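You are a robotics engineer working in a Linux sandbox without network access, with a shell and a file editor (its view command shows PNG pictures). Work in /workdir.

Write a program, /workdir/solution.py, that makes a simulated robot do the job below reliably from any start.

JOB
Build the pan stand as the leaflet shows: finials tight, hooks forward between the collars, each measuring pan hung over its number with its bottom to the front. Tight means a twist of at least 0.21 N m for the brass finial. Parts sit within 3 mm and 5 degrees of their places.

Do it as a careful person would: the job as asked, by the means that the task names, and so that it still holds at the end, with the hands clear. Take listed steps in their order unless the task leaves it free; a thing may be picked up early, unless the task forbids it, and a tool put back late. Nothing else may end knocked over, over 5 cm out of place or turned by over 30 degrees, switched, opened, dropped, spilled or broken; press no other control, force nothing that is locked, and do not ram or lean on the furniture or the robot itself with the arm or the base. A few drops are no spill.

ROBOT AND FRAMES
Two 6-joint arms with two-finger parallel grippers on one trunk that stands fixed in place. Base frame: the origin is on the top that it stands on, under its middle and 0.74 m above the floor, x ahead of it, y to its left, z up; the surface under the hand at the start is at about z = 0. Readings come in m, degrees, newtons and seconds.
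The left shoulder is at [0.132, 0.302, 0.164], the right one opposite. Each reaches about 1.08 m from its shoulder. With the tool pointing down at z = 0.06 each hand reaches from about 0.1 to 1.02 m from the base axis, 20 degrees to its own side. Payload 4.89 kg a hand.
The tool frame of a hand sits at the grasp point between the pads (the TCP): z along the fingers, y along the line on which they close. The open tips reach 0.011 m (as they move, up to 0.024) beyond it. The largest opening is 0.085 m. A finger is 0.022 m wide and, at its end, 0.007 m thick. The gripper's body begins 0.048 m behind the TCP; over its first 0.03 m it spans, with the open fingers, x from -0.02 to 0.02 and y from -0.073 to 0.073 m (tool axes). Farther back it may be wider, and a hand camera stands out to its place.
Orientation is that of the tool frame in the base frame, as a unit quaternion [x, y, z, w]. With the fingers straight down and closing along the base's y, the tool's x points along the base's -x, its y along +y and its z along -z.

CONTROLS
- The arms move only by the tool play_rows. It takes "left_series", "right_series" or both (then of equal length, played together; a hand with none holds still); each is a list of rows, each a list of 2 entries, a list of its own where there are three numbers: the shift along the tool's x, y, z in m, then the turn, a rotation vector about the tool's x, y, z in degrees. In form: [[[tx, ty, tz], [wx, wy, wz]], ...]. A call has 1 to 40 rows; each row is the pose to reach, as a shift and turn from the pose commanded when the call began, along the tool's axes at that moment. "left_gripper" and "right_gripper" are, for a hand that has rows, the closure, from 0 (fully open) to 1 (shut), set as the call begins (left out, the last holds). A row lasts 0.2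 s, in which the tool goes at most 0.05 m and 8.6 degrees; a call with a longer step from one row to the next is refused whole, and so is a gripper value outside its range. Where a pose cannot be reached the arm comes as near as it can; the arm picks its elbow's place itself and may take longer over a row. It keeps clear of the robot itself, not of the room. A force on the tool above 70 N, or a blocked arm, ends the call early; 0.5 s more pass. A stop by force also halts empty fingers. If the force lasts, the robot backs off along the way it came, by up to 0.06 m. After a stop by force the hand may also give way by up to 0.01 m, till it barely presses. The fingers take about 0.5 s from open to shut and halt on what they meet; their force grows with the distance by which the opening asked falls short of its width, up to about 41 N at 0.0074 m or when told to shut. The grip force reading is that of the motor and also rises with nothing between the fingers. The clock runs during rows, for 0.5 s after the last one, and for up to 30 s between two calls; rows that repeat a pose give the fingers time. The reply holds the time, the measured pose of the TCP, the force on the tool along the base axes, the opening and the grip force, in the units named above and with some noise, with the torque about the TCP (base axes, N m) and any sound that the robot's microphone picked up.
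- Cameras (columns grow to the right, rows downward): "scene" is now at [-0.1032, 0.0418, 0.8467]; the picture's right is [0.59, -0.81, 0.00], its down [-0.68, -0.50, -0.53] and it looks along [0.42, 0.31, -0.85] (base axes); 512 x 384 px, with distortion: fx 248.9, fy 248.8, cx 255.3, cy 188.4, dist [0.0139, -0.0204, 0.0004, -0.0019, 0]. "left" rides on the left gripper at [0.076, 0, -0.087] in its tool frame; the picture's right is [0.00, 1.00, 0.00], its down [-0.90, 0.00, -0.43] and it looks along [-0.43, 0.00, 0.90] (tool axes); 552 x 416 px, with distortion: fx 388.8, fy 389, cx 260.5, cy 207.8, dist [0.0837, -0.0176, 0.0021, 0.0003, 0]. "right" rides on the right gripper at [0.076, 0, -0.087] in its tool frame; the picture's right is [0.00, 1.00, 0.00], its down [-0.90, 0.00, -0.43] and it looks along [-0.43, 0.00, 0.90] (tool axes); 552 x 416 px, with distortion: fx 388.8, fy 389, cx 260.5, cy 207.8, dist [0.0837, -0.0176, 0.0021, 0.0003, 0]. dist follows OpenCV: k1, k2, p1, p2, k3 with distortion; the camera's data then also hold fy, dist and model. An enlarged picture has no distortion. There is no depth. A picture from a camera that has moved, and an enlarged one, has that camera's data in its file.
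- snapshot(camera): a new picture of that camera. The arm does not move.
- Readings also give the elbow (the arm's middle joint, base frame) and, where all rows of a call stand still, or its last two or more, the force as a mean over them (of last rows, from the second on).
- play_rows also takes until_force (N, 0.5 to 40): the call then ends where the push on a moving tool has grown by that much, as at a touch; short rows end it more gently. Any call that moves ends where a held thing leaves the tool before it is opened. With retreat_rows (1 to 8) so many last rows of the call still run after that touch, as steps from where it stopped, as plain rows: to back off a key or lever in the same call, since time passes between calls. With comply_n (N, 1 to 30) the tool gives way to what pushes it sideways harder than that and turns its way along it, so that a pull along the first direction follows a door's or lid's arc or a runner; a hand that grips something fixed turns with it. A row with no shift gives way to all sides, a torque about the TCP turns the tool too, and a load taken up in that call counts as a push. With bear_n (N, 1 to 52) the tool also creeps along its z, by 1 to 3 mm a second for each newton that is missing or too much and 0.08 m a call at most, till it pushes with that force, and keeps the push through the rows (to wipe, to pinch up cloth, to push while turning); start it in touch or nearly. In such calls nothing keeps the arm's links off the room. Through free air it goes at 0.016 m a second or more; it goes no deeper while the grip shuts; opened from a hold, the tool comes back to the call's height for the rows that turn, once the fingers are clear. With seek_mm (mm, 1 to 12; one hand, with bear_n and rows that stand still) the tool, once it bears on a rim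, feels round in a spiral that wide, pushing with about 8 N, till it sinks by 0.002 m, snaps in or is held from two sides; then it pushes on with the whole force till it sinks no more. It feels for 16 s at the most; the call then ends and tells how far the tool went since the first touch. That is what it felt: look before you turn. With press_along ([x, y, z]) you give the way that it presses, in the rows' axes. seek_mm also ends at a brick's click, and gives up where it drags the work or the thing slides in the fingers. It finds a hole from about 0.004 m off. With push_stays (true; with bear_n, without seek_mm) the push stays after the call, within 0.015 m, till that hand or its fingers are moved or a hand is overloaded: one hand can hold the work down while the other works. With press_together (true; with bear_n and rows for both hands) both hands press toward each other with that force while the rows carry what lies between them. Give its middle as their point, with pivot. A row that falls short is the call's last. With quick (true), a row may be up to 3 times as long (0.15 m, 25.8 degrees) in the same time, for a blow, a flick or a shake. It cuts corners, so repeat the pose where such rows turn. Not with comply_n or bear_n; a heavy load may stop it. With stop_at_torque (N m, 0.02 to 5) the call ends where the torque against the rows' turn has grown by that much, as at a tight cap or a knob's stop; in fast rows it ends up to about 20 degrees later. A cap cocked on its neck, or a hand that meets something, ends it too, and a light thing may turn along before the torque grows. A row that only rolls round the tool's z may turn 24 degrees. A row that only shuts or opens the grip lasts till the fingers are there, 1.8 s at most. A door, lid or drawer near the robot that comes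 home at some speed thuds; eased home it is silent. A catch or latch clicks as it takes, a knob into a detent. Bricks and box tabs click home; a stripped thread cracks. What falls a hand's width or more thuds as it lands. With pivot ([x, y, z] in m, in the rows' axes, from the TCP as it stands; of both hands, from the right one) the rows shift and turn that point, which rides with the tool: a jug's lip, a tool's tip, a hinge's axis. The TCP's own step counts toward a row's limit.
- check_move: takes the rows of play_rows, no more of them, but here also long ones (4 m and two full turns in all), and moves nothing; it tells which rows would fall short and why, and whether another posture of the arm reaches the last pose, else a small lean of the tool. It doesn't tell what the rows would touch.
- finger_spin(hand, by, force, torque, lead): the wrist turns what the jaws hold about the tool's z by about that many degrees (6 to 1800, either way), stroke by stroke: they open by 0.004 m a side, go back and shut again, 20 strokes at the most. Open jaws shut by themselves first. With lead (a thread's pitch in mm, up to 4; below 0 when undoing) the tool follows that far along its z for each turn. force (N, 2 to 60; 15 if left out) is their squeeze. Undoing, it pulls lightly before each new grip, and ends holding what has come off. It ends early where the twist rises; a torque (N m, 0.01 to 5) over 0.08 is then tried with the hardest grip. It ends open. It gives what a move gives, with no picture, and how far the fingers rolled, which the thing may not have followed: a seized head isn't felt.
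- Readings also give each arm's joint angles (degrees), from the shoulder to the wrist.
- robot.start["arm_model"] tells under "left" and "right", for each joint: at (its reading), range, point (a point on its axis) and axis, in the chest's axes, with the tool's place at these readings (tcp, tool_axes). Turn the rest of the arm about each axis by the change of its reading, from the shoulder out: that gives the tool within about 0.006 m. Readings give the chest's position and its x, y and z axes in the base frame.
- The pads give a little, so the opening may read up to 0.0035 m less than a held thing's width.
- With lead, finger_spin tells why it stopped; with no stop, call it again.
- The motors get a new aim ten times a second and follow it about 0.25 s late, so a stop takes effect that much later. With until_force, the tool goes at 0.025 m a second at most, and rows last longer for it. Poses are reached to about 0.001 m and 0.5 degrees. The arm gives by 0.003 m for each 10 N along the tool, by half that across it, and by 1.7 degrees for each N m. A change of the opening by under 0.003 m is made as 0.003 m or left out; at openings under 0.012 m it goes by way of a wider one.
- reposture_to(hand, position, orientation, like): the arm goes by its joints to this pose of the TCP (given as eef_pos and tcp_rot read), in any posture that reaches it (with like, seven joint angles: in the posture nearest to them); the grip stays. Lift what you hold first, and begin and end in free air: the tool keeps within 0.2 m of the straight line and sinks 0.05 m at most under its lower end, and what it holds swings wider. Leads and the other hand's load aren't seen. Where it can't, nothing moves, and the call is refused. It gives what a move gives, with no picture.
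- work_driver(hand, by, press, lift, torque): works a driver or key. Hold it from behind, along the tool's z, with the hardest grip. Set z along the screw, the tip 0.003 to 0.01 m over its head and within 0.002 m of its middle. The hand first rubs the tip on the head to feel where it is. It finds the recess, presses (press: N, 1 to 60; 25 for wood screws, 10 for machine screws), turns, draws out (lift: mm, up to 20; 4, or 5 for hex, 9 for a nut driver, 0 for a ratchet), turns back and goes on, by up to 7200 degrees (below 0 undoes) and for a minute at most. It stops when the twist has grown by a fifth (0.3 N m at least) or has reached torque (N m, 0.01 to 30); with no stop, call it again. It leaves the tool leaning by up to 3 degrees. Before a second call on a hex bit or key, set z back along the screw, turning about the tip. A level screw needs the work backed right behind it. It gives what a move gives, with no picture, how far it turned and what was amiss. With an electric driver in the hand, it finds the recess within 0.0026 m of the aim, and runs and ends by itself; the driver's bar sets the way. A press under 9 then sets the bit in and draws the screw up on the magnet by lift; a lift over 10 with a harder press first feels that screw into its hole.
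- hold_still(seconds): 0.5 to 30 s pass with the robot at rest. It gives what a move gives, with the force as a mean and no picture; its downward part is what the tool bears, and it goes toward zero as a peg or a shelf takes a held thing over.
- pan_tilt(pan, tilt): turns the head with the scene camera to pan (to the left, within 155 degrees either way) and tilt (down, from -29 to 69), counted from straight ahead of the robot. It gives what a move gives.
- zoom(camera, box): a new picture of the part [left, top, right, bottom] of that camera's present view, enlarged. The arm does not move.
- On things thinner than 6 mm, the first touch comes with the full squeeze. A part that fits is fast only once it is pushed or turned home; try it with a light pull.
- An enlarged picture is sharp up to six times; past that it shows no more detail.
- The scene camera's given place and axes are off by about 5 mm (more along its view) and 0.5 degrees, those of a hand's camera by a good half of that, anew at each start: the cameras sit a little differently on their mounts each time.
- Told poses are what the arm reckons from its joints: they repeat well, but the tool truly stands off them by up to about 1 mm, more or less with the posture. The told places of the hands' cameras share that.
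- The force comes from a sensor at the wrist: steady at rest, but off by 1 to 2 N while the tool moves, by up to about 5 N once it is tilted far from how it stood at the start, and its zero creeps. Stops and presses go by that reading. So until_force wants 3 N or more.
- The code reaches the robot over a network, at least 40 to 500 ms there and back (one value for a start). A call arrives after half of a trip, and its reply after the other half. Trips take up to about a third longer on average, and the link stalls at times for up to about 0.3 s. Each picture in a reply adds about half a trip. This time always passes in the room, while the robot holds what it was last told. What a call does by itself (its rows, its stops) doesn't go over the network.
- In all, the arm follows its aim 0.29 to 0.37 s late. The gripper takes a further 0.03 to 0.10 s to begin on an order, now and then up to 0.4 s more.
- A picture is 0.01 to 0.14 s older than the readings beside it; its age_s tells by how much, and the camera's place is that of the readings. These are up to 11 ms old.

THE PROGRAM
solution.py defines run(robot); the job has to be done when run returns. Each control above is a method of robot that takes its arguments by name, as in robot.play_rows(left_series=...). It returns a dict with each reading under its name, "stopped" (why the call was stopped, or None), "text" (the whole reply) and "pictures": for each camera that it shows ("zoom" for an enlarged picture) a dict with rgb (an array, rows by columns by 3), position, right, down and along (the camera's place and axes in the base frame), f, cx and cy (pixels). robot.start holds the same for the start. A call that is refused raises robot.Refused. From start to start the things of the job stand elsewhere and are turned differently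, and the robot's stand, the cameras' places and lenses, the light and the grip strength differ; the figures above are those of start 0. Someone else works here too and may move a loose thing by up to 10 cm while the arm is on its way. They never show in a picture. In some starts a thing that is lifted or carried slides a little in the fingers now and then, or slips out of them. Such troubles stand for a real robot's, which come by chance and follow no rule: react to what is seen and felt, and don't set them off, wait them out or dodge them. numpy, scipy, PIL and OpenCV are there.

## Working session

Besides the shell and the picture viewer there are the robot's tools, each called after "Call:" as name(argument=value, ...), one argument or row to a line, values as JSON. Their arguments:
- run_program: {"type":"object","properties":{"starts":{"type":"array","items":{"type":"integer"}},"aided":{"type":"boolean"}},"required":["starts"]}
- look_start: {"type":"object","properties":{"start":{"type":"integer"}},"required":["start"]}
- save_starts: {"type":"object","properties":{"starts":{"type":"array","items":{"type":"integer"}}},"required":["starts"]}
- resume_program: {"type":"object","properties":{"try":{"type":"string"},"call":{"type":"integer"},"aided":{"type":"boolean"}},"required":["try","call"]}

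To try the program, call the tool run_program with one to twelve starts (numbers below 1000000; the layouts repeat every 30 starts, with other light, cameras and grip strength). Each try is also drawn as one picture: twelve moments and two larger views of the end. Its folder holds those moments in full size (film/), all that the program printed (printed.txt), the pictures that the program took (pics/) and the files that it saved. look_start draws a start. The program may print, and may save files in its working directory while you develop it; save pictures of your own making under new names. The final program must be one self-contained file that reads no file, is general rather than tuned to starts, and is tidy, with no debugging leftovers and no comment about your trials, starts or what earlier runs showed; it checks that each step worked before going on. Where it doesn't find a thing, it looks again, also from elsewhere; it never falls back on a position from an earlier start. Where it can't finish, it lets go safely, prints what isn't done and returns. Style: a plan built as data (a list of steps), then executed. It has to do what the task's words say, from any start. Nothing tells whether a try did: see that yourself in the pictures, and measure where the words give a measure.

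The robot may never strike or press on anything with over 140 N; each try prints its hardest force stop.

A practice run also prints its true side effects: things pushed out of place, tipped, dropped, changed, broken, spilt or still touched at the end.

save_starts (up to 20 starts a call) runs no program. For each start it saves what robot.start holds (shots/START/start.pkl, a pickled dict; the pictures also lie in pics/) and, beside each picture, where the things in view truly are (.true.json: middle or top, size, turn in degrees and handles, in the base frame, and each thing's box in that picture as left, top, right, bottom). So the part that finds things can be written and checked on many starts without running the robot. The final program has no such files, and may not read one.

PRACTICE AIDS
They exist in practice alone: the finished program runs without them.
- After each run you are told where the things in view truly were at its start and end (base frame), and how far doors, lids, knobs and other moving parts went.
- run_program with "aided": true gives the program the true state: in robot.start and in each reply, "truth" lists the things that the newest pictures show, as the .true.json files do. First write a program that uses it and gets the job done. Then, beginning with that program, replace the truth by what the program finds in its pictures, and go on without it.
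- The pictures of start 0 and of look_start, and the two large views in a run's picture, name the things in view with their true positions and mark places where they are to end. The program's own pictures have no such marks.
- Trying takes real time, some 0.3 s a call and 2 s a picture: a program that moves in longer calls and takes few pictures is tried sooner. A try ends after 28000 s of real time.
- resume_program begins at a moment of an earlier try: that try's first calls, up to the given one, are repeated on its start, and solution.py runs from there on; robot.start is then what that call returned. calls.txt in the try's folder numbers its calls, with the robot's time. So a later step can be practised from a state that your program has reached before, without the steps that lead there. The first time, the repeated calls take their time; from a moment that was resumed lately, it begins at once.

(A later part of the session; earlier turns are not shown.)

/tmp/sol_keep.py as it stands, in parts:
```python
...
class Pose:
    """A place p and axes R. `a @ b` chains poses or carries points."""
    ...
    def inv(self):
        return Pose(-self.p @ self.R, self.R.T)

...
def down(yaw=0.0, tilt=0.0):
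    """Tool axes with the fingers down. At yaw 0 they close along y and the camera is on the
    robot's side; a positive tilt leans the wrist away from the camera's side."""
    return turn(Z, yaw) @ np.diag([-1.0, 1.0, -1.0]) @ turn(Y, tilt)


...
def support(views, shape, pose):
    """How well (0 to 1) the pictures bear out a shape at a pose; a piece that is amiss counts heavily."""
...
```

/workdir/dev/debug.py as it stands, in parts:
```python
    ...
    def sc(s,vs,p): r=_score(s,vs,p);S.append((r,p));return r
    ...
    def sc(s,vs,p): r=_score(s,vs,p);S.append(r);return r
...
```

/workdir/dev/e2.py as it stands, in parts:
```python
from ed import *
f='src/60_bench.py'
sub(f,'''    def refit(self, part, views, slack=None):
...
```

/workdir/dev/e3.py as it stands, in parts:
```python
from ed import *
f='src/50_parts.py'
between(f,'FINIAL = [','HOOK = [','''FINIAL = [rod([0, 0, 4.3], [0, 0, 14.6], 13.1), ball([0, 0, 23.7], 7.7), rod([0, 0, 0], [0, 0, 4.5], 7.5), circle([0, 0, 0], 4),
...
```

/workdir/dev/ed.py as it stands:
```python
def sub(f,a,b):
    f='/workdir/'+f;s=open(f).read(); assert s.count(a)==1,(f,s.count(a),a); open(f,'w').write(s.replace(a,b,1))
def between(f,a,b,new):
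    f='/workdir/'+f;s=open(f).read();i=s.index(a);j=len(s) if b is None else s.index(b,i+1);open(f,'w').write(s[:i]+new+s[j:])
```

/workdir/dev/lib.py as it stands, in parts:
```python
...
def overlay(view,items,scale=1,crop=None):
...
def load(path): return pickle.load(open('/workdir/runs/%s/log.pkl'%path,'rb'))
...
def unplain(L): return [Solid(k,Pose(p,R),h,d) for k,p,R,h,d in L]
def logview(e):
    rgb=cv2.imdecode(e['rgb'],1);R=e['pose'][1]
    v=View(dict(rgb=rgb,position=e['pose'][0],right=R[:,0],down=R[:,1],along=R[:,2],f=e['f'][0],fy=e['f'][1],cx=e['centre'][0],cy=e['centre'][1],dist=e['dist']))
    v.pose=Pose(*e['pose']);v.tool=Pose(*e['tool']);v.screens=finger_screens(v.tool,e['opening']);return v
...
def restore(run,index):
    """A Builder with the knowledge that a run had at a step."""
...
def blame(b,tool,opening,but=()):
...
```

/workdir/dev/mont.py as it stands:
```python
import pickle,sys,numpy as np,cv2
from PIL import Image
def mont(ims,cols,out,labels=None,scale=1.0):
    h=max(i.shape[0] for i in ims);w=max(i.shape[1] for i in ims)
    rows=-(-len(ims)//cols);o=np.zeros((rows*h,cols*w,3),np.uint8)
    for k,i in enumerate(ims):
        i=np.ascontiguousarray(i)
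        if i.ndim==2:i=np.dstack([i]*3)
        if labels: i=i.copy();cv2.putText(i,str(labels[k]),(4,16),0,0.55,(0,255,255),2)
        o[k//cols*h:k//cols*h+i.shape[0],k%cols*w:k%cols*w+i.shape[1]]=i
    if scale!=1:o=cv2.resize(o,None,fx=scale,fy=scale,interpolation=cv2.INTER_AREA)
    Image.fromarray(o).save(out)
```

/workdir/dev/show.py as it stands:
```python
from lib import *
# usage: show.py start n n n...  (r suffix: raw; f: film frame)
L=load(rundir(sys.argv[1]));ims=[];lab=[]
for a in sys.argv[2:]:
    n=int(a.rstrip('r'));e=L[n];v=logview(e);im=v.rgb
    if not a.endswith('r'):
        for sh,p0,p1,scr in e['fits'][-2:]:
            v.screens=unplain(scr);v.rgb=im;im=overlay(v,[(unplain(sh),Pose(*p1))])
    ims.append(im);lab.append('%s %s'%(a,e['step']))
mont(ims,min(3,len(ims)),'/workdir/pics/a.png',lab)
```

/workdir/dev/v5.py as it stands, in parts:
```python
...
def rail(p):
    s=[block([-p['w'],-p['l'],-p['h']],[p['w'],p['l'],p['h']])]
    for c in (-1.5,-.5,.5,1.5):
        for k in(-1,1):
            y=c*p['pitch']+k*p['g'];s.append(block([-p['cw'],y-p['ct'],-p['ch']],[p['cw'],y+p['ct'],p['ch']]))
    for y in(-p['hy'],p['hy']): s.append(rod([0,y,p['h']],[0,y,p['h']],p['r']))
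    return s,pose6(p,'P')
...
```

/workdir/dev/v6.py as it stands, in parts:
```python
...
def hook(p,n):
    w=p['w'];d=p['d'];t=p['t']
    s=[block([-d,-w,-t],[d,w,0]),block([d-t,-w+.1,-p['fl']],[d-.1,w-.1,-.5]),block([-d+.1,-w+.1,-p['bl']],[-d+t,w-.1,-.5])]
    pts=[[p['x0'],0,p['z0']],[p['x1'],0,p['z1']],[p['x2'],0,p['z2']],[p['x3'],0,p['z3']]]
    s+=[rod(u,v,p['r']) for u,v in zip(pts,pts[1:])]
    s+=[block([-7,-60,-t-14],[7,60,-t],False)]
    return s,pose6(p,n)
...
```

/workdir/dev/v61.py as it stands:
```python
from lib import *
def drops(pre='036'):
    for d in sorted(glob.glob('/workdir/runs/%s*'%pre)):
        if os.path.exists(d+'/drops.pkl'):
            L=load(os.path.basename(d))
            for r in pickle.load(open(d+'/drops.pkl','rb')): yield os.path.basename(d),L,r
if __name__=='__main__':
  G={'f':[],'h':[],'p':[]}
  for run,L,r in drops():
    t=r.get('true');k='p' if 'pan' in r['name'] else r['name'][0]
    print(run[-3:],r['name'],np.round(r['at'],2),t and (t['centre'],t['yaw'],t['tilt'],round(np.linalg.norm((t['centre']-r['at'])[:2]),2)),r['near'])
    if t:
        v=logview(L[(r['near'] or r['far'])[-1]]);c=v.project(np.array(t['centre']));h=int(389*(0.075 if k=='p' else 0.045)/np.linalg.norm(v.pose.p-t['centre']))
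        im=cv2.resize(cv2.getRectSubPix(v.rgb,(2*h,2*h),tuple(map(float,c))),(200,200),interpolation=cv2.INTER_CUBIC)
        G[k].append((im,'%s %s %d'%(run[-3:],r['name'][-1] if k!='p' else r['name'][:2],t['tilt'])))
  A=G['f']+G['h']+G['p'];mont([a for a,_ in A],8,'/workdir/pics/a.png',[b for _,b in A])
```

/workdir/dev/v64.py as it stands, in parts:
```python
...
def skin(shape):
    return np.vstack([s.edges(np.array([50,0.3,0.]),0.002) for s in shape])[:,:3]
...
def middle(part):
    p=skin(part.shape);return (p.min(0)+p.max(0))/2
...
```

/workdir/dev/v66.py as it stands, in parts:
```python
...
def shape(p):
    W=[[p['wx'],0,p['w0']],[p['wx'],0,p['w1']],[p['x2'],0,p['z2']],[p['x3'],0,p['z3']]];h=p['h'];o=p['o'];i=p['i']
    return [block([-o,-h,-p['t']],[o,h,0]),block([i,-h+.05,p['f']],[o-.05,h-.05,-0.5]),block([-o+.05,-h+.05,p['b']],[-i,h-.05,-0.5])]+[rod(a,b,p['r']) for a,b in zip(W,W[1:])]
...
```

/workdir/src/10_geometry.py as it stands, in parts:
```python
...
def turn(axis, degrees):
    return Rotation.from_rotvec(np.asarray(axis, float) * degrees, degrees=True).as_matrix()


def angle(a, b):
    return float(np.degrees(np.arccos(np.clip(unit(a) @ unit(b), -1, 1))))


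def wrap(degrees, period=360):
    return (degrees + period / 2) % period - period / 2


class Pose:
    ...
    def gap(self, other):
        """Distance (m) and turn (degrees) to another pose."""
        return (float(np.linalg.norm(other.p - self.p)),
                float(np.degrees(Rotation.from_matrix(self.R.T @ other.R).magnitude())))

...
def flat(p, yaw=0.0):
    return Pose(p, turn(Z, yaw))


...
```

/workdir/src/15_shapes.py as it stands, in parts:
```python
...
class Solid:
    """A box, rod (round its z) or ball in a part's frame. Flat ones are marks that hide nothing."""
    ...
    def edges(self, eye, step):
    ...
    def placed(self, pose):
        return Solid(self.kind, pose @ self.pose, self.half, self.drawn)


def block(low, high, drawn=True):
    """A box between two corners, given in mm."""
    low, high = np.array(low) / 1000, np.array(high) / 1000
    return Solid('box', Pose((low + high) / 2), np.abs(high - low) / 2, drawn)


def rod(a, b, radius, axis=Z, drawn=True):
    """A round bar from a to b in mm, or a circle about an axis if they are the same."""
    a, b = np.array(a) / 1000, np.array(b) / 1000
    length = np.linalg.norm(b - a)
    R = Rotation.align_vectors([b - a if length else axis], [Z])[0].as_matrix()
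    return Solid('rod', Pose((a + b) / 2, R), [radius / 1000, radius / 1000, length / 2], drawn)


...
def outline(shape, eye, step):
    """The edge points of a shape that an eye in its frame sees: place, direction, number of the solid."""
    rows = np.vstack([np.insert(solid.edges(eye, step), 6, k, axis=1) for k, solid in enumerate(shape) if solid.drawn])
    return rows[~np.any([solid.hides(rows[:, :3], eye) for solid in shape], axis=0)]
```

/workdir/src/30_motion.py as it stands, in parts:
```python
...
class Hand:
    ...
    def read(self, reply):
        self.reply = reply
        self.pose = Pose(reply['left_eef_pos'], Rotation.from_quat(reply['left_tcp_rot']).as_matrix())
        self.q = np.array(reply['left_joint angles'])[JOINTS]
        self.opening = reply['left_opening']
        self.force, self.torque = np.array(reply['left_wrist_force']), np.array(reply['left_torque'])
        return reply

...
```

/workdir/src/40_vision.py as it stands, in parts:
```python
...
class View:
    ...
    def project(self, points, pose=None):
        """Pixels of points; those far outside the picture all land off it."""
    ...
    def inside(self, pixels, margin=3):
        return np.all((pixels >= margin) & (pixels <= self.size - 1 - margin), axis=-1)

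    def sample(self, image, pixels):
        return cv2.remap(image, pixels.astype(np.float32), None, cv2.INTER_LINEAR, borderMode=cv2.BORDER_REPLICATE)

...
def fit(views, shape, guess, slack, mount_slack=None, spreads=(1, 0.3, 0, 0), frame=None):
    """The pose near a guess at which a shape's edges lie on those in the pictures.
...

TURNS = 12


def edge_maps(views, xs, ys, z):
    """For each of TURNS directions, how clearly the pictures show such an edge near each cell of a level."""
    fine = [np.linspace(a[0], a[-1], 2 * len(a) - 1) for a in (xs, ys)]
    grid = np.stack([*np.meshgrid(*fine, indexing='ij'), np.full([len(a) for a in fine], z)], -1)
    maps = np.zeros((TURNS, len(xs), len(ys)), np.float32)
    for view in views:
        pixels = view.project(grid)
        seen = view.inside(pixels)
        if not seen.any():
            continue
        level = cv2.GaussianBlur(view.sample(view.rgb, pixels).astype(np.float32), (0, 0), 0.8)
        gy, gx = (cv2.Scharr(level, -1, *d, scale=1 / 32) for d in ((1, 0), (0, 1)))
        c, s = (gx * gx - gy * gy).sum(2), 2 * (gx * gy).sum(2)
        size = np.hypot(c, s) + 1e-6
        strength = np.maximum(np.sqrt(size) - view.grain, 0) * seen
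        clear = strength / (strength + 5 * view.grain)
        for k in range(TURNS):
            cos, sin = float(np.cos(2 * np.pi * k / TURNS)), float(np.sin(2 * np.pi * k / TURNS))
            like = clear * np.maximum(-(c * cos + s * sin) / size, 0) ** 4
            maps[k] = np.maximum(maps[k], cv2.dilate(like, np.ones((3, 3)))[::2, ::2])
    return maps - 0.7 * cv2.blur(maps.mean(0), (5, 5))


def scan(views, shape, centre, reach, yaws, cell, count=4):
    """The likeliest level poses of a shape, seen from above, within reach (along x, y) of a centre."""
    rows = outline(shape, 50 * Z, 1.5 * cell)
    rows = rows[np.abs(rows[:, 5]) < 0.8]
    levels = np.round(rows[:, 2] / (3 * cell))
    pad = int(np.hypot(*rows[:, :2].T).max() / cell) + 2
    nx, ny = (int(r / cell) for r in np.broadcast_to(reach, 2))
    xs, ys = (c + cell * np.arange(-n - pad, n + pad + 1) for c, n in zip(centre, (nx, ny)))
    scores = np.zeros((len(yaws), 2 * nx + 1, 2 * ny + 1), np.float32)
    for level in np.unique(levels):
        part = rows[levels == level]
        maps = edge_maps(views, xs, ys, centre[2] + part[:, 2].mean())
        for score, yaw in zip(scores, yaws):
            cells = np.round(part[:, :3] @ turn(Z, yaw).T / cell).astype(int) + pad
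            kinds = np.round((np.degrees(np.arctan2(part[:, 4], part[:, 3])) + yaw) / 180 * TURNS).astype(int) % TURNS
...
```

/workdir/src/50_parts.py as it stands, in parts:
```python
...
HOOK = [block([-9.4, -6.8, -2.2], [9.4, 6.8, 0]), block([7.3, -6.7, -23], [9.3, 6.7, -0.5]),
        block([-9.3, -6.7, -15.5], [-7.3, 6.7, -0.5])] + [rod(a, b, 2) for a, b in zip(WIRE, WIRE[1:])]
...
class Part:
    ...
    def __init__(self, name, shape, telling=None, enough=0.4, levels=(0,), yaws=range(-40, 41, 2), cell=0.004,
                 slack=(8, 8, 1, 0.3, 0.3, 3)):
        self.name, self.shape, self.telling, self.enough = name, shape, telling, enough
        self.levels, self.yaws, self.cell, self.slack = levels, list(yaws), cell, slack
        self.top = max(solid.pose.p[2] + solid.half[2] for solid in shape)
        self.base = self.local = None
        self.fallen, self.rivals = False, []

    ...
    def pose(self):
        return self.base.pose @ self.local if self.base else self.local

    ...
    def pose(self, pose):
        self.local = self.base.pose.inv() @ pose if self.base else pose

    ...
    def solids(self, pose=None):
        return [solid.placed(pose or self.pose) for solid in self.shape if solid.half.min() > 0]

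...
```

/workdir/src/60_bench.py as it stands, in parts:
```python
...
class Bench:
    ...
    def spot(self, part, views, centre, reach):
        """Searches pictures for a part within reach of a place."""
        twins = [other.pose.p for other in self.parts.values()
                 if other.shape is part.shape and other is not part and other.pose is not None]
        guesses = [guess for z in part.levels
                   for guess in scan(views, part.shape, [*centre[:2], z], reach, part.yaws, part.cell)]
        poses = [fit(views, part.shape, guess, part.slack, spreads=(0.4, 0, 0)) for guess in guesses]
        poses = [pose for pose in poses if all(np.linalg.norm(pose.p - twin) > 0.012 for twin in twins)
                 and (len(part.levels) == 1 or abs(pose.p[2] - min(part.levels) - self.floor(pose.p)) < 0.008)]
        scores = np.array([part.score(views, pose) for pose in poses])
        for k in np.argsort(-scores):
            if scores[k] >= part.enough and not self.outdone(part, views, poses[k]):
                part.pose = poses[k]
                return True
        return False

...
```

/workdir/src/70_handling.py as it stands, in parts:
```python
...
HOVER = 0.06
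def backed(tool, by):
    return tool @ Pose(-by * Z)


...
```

View /workdir/pics/a.png

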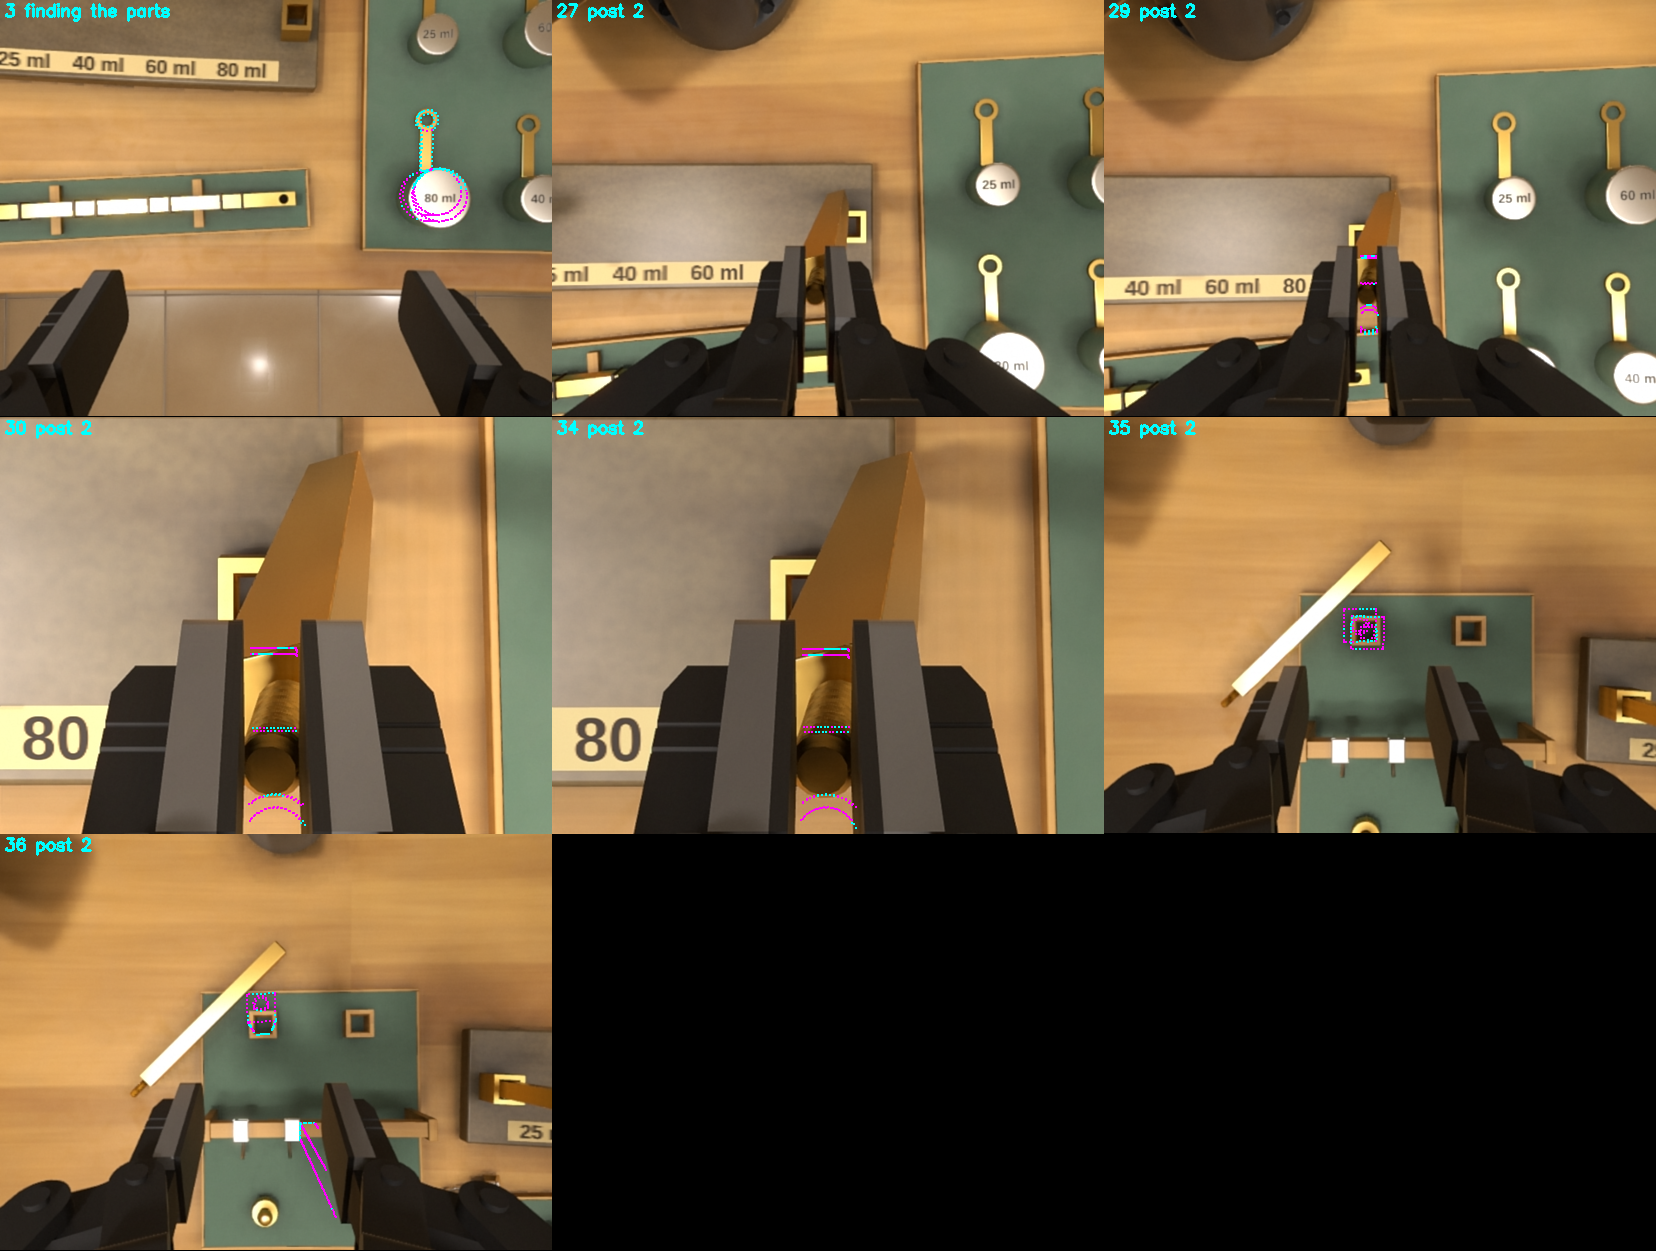

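```bash
cd /workdir; python3 dev/show.py 037_start143 40 41 43; sed -n '107,110p' runs/037_start143/calls.txt | cut -c1-300; cd dev; cat > t.py <<'EOF'
from lib import *
b=restore('037_start140',13);hook=b.parts['hook 4'];print(hook.pose,b.foot.pose,b.parts['hook board'].pose)
seat=b.rail.pose@Pose([0,-0.108,0.0092])
for tilt in(35,28):
  for yaw in(90,-90):
    g=Pose(R=down(yaw, tilt)) @ Pose([0.0022, 0, -0.0165])
    print(tilt,yaw,'|',blame(b,hook.pose@g,0.032,[hook]),'|',blame(b,backed(hook.pose@g,HOVER),0.032),'|',blame(b,seat@g,0.032,[hook,b.rail]))
b=restore('037_start143',10);print(b.parts['rail board'].pose,b.rail.pose)
L=load('037_start143');print(Pose(*L[41]['tool']),L[41]['opening'])
EOF
python3 t.py
```

```text
107 237.2 s snapshot
108 238.7 s play_rows
109 240.8 s play_rows
110 242.8 s play_rows
[401.8 289.8  75. ] mm [2.92 0.   0.  ] deg [355.8 575.9   0. ] mm [-5.01  0.    0.  ] deg [405.5 217.9   0. ] mm [2.92 0.   0.  ] deg
35 90 | finial 1 -7, rail 2 | finial 1 -3, rail 7 | 
35 -90 | self 11, fix0 11 | self 12, fix0 12 | fix4 15, finial 1 18
28 90 | finial 1 7, rail 10 | finial 1 8, rail 16 | 
28 -90 | self 23, fix0 23 | self 23, fix0 23 | fix4 10, finial 1 24
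[479.1 416.5   0. ] mm [-0.47  0.    0.  ] deg [533.1 453.    8.3] mm [-0.88 -4.09 -0.04] deg
[531.1 444.9  54.7] mm [  89.23  -14.78 -179.74] deg 0.0211
```

View /workdir/pics/a.png

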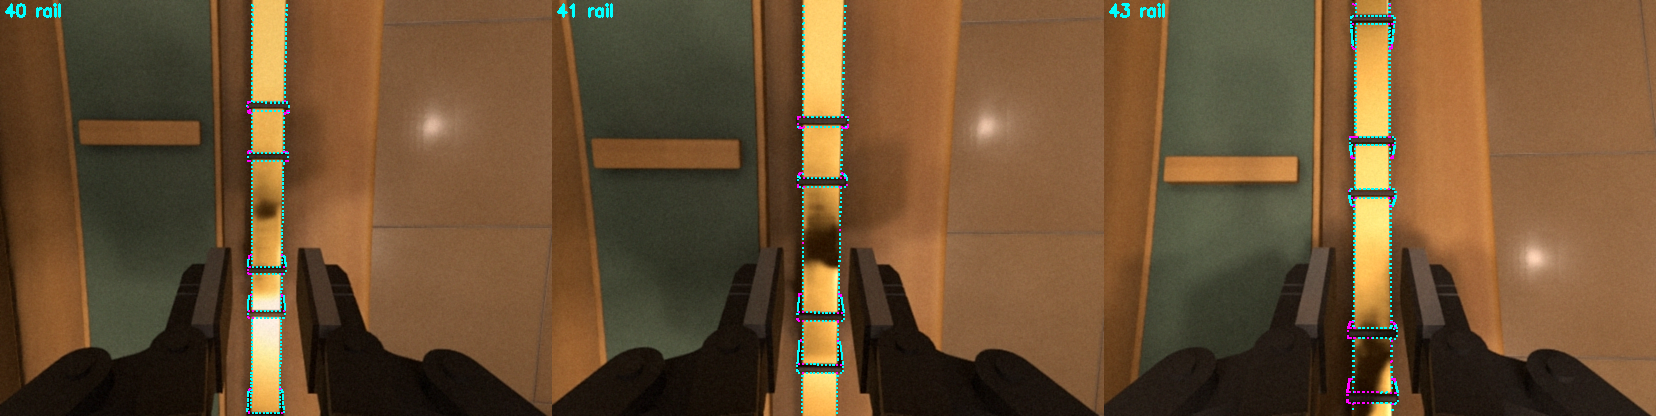

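```bash
cd /workdir/dev; cp -r ../src src_bak3; cat > e1.py <<'EOF'
from ed import *
between('src/40_vision.py',"TURNS = 12",None,'''TURNS = 12


class Scanner:
    """Matches shapes against the edges in pictures, on a grid within reach (along x, y) of a frame's origin."""

    def __init__(self, views, frame, reach, size, cell):
        self.views, self.frame, self.cell, self.levels = views, frame, cell, {}
        self.pad = int(size / cell) + 2
        self.counts = [int(r / cell) for r in np.broadcast_to(reach, 2)]

    def maps(self, level):
        """For each of TURNS directions, how clearly the pictures show such an edge near each cell of a level."""
        if level not in self.levels:
            fine = [self.cell * np.arange(-n - self.pad, n + self.pad + 0.1, 0.5) for n in self.counts]
            grid = np.stack([*np.meshgrid(*fine, indexing='ij'), np.full([len(a) for a in fine], level)], -1)
            maps = np.zeros((TURNS, *grid[::2, ::2].shape[:2]), np.float32)
            for view in self.views:
                pixels = view.project(self.frame @ grid)
                image = cv2.GaussianBlur(view.sample(view.rgb, pixels).astype(np.float32), (0, 0), 0.8)
                gy, gx = (cv2.Scharr(image, -1, *d, scale=1 / 32) for d in ((1, 0), (0, 1)))
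                c, s = (gx * gx - gy * gy).sum(2), 2 * (gx * gy).sum(2)
                size = np.hypot(c, s) + 1e-6
                strength = np.maximum(np.sqrt(size) - view.grain, 0) * view.inside(pixels)
                clear = strength / (strength + 5 * view.grain)
                for k in range(TURNS):
                    cos, sin = float(np.cos(2 * np.pi * k / TURNS)), float(np.sin(2 * np.pi * k / TURNS))
                    like = clear * np.maximum(-(c * cos + s * sin) / size, 0) ** 4
                    maps[k] = np.maximum(maps[k], cv2.dilate(like, np.ones((3, 3)))[::2, ::2])
            self.levels[level] = maps - 0.7 * cv2.blur(maps.mean(0), (5, 5))
        return self.levels[level]

    def scan(self, shape, yaws, count, lie=Pose()):
        """Merits and poses of the likeliest places for a shape that lies in a given way, seen along the frame's z."""
        rows = outline([solid.placed(lie) for solid in shape], 50 * Z, 1.5 * self.cell)
        rows = rows[np.abs(rows[:, 5]) < 0.8]
        levels, (nx, ny) = np.round(rows[:, 2] / (3 * self.cell)), self.counts
        scores = np.zeros((len(yaws), 2 * nx + 1, 2 * ny + 1), np.float32)
        for level in np.unique(levels):
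            part, maps = rows[levels == level], self.maps(3 * self.cell * level)
            for score, yaw in zip(scores, yaws):
                cells = np.round(part[:, :3] @ turn(Z, yaw).T / self.cell).astype(int) + self.pad
                kinds = np.round((np.degrees(np.arctan2(part[:, 4], part[:, 3])) + yaw) / 180 * TURNS).astype(int) % TURNS
                for (i, j, _), k in zip(cells.tolist(), kinds.tolist()):
                    score += maps[k, i:i + 2 * nx + 1, j:j + 2 * ny + 1]
        found = []
        for _ in range(count):
            k, i, j = np.unravel_index(scores.argmax(), scores.shape)
            found.append((scores[k, i, j] / np.sqrt(len(rows)),
                          self.frame @ flat([(i - nx) * self.cell, (j - ny) * self.cell, 0], yaws[k]) @ lie))
            scores[np.abs(wrap(np.array(yaws) - yaws[k])) < 20, max(i - 4, 0):i + 5, max(j - 4, 0):j + 5] = -np.inf
        return found
''')
sub('src/60_bench.py',"""        guesses = [guess for z in part.levels
                   for guess in scan(views, part.shape, [*centre[:2], z], reach, part.yaws, part.cell)]
""","""        size = part.size + np.hypot(*part.middle[:2])
        scanners = [Scanner(views, Pose([*centre[:2], z]), reach, size, part.cell) for z in part.levels]
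        guesses = [guess for scanner in scanners for _, guess in scanner.scan(part.shape, part.yaws, 4)]
""")
sub('src/50_parts.py',"""        self.top = max(solid.pose.p[2] + solid.half[2] for solid in shape)
""","""        self.skin = np.vstack([solid.edges(np.array([50, 0.3, 0]), 0.004) for solid in shape])[:, :3]
        self.top, self.middle = self.skin[:, 2].max(), (self.skin.min(0) + self.skin.max(0)) / 2
        self.size = np.linalg.norm(self.skin - self.middle, axis=1).max()
""")
sub('src/10_geometry.py',"""def angle(a, b):""",'''def onto(a, b):
    """The least turn that brings one direction onto another."""
    return Rotation.align_vectors([b], [a])[0].as_matrix()


def angle(a, b):''')
sub('src/15_shapes.py',"""    R = Rotation.align_vectors([b - a if length else axis], [Z])[0].as_matrix()
    return Solid('rod', Pose((a + b) / 2, R), [""","""    return Solid('rod', Pose((a + b) / 2, onto(Z, b - a if length else axis)), [""")
EOF
PYTHONPATH=. python3 e1.py; cat > v70.py <<'EOF'
from v61 import *
def sphere(n):
    z=1-(2*np.arange(n)+1)/n;a=np.arange(n)*2.39996
    return np.c_[np.sqrt(1-z*z)*np.cos(a),np.sqrt(1-z*z)*np.sin(a),z]
def kind(n): return 'p' if 'pan' in n else n[0]
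def tumble(part,views,centre,cell,top=16):
    ups=sphere(150) if kind(part.name)!='f' else [turn(Y,a)@Z for a in range(0,181,12)]
    found=[]
    for view in views[:2]:
        frame=Pose(centre,onto(Z,view.pose.p-centre));sc=Scanner([view],frame,0.014+0.2*part.size,part.size,cell)
        C=[c for up in ups for c in sc.scan(part.shape,range(0,360,6),1,Pose(R=onto(up,Z))@Pose(-part.middle))]
        C.sort(key=lambda c:-c[0]);kept=[]
        for m,g in C:
            if all(g.gap(o)[1]>20 for o in kept) and len(kept)<top: kept.append(g)
        for g in kept:
            f=Pose(g@part.middle,frame.R)
            g=fit(views,part.shape,g,(1.5,1.5,8,7,7,4),spreads=(1,0.3,0),frame=f);found.append((part.score(views,g),g))
    found.sort(key=lambda c:-c[0]);out=[]
    for s,g in found[:5]:
        g=fit(views,part.shape,g,(2,2,2,5,5,5),spreads=(0.6,0.3,0,0),frame=Pose(g@part.middle));out.append((part.score(views,g),g))
    return sorted(out,key=lambda c:-c[0])
if __name__=='__main__':
  rng=np.random.default_rng(0);ims=[];lab=[]
  for run,L,r in drops():
    t=r.get('true')
    if not t or t['centre'][2]<0 or kind(r['name']) not in sys.argv[1] or len(r['near'])<2: continue
    b=restore(run,11);part=b.parts[r['name']];c=np.array(t['centre']);t0=time.time()
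    views=[logview(L[n]) for n in r['near']]
    for v in views: v.screens+=[s for n in('post 1','post 2','rail') for s in b.parts[n].solids()]+b.parts['hook board'].solids()[1:2]
    out=tumble(part,views,c+rng.normal(size=3)*0.005,0.002 if kind(r['name'])=='p' else 0.001)
    s,g=out[0];other=max([x for x,h in out if angle(h.R[:,2],g.R[:,2])>20]+[0])
    print(run[-3:],r['name'],t['tilt'],'| %.2f (%.2f) tilt %.0f'%(s,other,angle(g.R[:,2],Z) if kind(r['name'])!='p' else 180-angle(g.R[:,2],Z)),np.round((g@part.middle-c)*1000),'low %.0f'%((g@part.skin)[:,2].min()*1000),'%.0fs'%(time.time()-t0),flush=True)
    for v in views: ims.append(cv2.resize(overlay(v,[(part.shape,g)],2,(int(11000*part.size),)*2),(200,200),interpolation=cv2.INTER_AREA));lab.append('%s %s'%(run[-3:],r['name'][-4:]))
  mont(ims,8,'/workdir/pics/a.png',lab)
EOF
python3 v70.py fh
```

```text
120 finial 1 34 | 0.44 (0.32) tilt 35 [-0. -0. -0.] low -0 2s
120 finial 2 120 | 0.54 (0.36) tilt 120 [-1. -1. -0.] low -0 2s
120 hook 3 166 | 0.53 (0.44) tilt 165 [ 1. -0. -3.] low 21 11s
120 hook 1 90 | 0.53 (0.00) tilt 84 [-4. -0. -3.] low 10 12s
123 finial 1 21 | 0.67 (0.49) tilt 21 [ 0.  0. -1.] low -1 2s
123 finial 2 120 | 0.47 (0.39) tilt 120 [-0. -0. -1.] low -0 2s
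123 hook 3 113 | 0.46 (0.00) tilt 112 [-0. -2. -1.] low 0 12s
123 hook 2 90 | 0.49 (0.48) tilt 53 [-4. -2. -6.] low 6 11s
123 hook 1 90 | 0.52 (0.00) tilt 84 [ 1. -3. -2.] low 10 12s
128 finial 1 0 | 0.80 (0.00) tilt 0 [1. 0. 1.] low 12 2s
128 finial 2 120 | 0.49 (0.37) tilt 124 [ 1.  2. -0.] low 0 2s
128 hook 4 41 | 0.40 (0.39) tilt 42 [-2.  1.  1.] low 14 12s
128 hook 2 90 | 0.48 (0.00) tilt 88 [ 2. -2. -1.] low 20 12s
131 finial 1 73 | 0.77 (0.56) tilt 1 [  2. -26.  -1.] low 12 2s
131 finial 2 0 | 0.79 (0.00) tilt 0 [ 1. -0. -0.] low -1 2s
131 hook 4 93 | 0.51 (0.00) tilt 87 [ 2.  0. -3.] low 2 12s
131 hook 3 100 | 0.47 (0.41) tilt 100 [4. 0. 2.] low 4 12s
131 hook 1 90 | 0.54 (0.00) tilt 84 [-2.  1. -5.] low 8 12s
137 finial 1 120 | 0.34 (0.32) tilt 119 [ 0. -0.  0.] low 12 2s
137 finial 2 120 | 0.35 (0.27) tilt 120 [ 1.  0. -0.] low -0 2s
137 hook 4 90 | 0.46 (0.00) tilt 89 [ 0.  4. -3.] low -2 12s
137 hook 3 90 | 0.55 (0.43) tilt 80 [-3. -1.  3.] low 15 12s
137 hook 2 90 | 0.36 (0.34) tilt 101 [ 4. -5.  9.] low -9 12s
137 hook 1 90 | 0.51 (0.00) tilt 91 [2. 2. 0.] low -0 13s
```

View /workdir/pics/a.png

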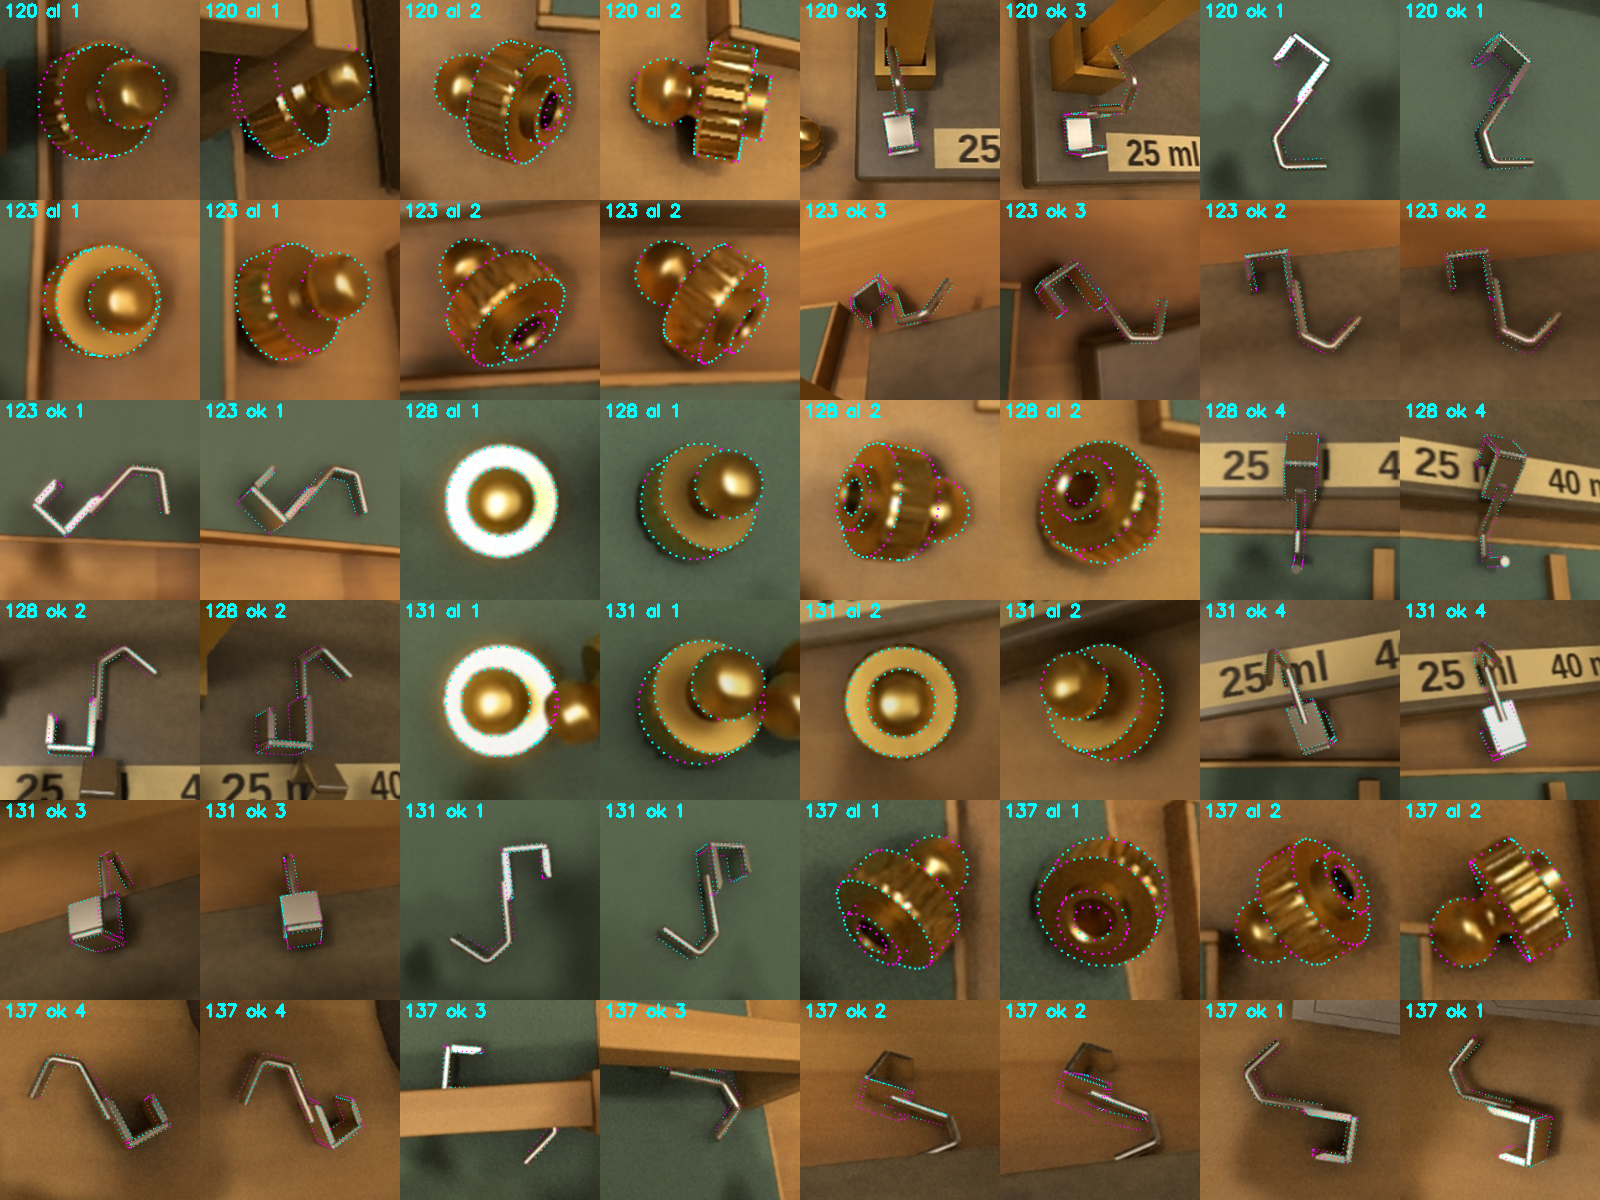

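```bash
cd /workdir/dev; cat > v71.py <<'EOF'
from v70 import *
def hk(o,i,t,f,bk,W,r):
    W=np.array([[x,0,z] for x,z in W])
    return [block([-o,-6.85,-t],[o,6.85,0]),block([i,-6.8,f],[o-0.05,6.8,-0.5]),block([-o+0.05,-6.8,bk],[-i,6.8,-0.5])]+[rod(a,b,r) for a,b in zip(W,W[1:])]
W0=[(10.5,-14.7),(10.5,-42),(21.1,-49.8),(36.1,-37.6)];W1=[(10.4,-14.7),(10.4,-41.5),(20.75,-49.4),(36,-37.5)]
M={'old':HOOK}
for r in(1,1.5):
  for o in(9.4,10): M['r%.1f o%.1f'%(r,o)]=hk(o,7.4,2,-22.3,-14.4,W1,r)
M['r1.25 o9.7']=hk(9.7,7.4,2,-22.3,-14.4,W1,1.25)
cases=[]
for run,L,r in drops():
    t=r.get('true')
    if not t or t['centre'][2]<0 or kind(r['name'])!='h' or len(r['near'])<2 or (run[-3:],r['name'][-1]) in(('123','2'),('137','2'),('137','3')): continue
    b=restore(run,11);part=b.parts[r['name']];views=[logview(L[n]) for n in r['near']]
    cases.append((views,tumble(part,views,np.array(t['centre']),0.001,6)[0][1],t['tilt'],part.middle))
pickle.dump([(g.p,g.R) for _,g,_,_ in cases],open('/tmp/hk.pkl','wb'))
for n,sh in M.items():
    S=[];E=[]
    for views,g,tilt,mid in cases:
        g=fit(views,sh,g,(2,2,2,5,5,5),spreads=(0.6,0.3,0,0),frame=Pose(g@mid));S.append(support(views,sh,g));E.append(angle(g.R[:,2],Z)-tilt)
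    print(n,np.round(np.mean(S),3),np.round(min(S),2),np.round(E))
for n,sh in M.items():
    S=[];D=[]
    for run in('037_start139','037_start141','037_start142','037_start146','037_start148'):
        L=load(run)
        for e in L:
            for s,p0,p1,scr in e['fits'][:1]:
                if len(s)==6 and s[0][0]=='box' and s[3][0]=='rod' and s[5][0]=='rod' and 'hook' in e['step']:
                    v=logview(e);v.screens=unplain(scr);g=fit([v],sh,Pose(*p0),(2,4,0,0.3,1,2));S.append(support([v],sh,g));D.append((Pose(*p1).inv()@g).p*1000)
    print(n,len(S),np.round(np.percentile(S,[0,10,50]),2),np.round(np.mean(D,0),2),np.round(np.std(D,0),2))
EOF
python3 v71.py
```

```text
old 0.482 0.36 [  5.  -6.  -1.  -6. -20.  -2.   5.  -0.  -7.   3.   1.]
r1.0 o9.4 0.544 0.41 [  6.   2.  -1.   1. -19.  -0.   2.   1.  -0.   2.   1.]
r1.0 o10.0 0.578 0.43 [  4.  -1.   1.   2. -19.   0.   1.   1.   1.   1.   1.]
r1.5 o9.4 0.507 0.38 [  6.  -6.   2.   0. -20.   0.  -0.   1.  -7.   3.   1.]
r1.5 o10.0 0.52 0.41 [  6.  -7.   0.  -2. -20.   0.  -1.   1.  -7.  -0.   1.]
r1.25 o9.7 0.535 0.41 [  6.  -6.   0.   0. -19.  -0.  -0.   1.  -1.   1.   2.]
old 64 [0.19 0.36 0.49] [ 0.01 -0.04  0.32] [0.05 0.17 0.5 ]
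r1.0 o9.4 64 [0.29 0.34 0.45] [-0.05  0.01  0.32] [0.08 0.2  0.5 ]
r1.0 o10.0 64 [0.2  0.33 0.41] [ 0.14 -0.01  0.32] [0.69 0.18 0.5 ]
r1.5 o9.4 64 [0.26 0.37 0.49] [-0.02 -0.02  0.32] [0.09 0.18 0.5 ]
r1.5 o10.0 64 [0.29 0.34 0.45] [ 0.44 -0.02  0.32] [0.55 0.17 0.51]
r1.25 o9.7 64 [0.31 0.35 0.45] [ 0.2  -0.01  0.32] [0.4  0.16 0.51]
```

```bash
cd /workdir/dev; python3 - <<'EOF'
s=open('v71.py').read()
a=s.index("M={'old'");b=s.index("cases=[]")
s=s[:a]+'''M={}
for r in(0.8,1.1):
  for o in(9.4,9.7,10.1):
    sh=hk(o,7.4,2,-22.3,-14.4,W1,r);sh[0]=block([-9.4,-6.85,-2],[9.4,6.85,0]);M['r%.1f legs %.1f'%(r,o)]=sh
'''+s[b:]
s=s.replace("cases.append((views,tumble(part,views,np.array(t['centre']),0.001,6)[0][1],","cases.append((views,Pose(*pickle.load(open('/tmp/hk.pkl','rb'))[len(cases)]),").replace("pickle.dump([(g.p,g.R) for _,g,_,_ in cases],open('/tmp/hk.pkl','wb'))","")
open('v72.py','w').write(s)
EOF
python3 v72.py; python3 v70.py p
```

```text
r0.8 legs 9.4 0.551 0.37 [  6.   1.   0.   1. -18.  -0.   1.   1.  -0.   2.   1.]
r0.8 legs 9.7 0.579 0.39 [  6.   3.  -1.   1. -19.   0.   1.  -0.   2.   3.   1.]
r0.8 legs 10.1 0.6 0.4 [  1.   2.   1.   2. -20.   1.   0.  -0.   1.   2.   2.]
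r1.1 legs 9.4 0.542 0.41 [  6.  -1.   0.   1. -19.  -0.   1.   1.  -1.   1.   0.]
r1.1 legs 9.7 0.556 0.4 [  6.  -1.  -1.   1. -19.   0.   1.  -0.   1.   2.   1.]
r1.1 legs 10.1 0.574 0.4 [  0.  -1.  -1.   1. -19.   1.   1.  -0.  -0.   1.   1.]
r0.8 legs 9.4 64 [0.28 0.32 0.43] [-0.04 -0.04  0.32] [0.07 0.31 0.5 ]
r0.8 legs 9.7 64 [0.34 0.38 0.47] [-0.   -0.04  0.32] [0.12 0.31 0.5 ]
r0.8 legs 10.1 64 [0.31 0.38 0.46] [-0.05 -0.04  0.32] [0.08 0.31 0.5 ]
r1.1 legs 9.4 64 [0.27 0.34 0.44] [-0.03  0.01  0.32] [0.18 0.2  0.5 ]
r1.1 legs 9.7 64 [0.32 0.4  0.48] [-0.    0.03  0.32] [0.13 0.1  0.5 ]
r1.1 legs 10.1 64 [0.3  0.37 0.45] [-0.03  0.02  0.32] [0.12 0.21 0.5 ]
120 25 ml pan 8 | 0.56 (0.52) tilt 9 [ 0. -0.  0.] low 10 10s
120 40 ml pan 89 | 0.63 (0.00) tilt 90 [-0. -1.  1.] low 1 10s
120 60 ml pan 0 | 0.57 (0.37) tilt 0 [ 1. -1.  1.] low 13 11s
120 80 ml pan 1 | 0.65 (0.39) tilt 1 [ 1. -0. -0.] low 12 12s
123 25 ml pan 180 | 0.63 (0.00) tilt 179 [ 0. -0. -1.] low 10 9s
123 40 ml pan 29 | 0.60 (0.43) tilt 31 [0. 0. 1.] low -1 10s
123 80 ml pan 157 | 0.63 (0.00) tilt 156 [0. 0. 0.] low 12 11s
128 25 ml pan 140 | 0.57 (0.32) tilt 141 [1. 1. 0.] low 1 9s
128 60 ml pan 180 | 0.59 (0.44) tilt 179 [ 0.  1. -0.] low 11 10s
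128 80 ml pan 100 | 0.50 (0.31) tilt 100 [ 0.  2. -0.] low 13 11s
131 25 ml pan 0 | 0.67 (0.49) tilt 1 [ 1. -2.  2.] low 3 9s
131 40 ml pan 180 | 0.65 (0.44) tilt 178 [ 1.  0. -1.] low 9 10s
131 60 ml pan 19 | 0.56 (0.50) tilt 21 [ 1. -0.  1.] low -0 11s
131 80 ml pan 90 | 0.55 (0.00) tilt 91 [2. 0. 0.] low 1 12s
137 25 ml pan 0 | 0.51 (0.39) tilt 3 [2. 0. 1.] low 0 9s
137 40 ml pan 12 | 0.55 (0.37) tilt 13 [ 1. -1.  1.] low 12 9s
137 60 ml pan 0 | 0.53 (0.00) tilt 2 [ 0. -0.  1.] low 12 11s
137 80 ml pan 165 | 0.51 (0.32) tilt 164 [ 1.  0. -1.] low 11 12s
```

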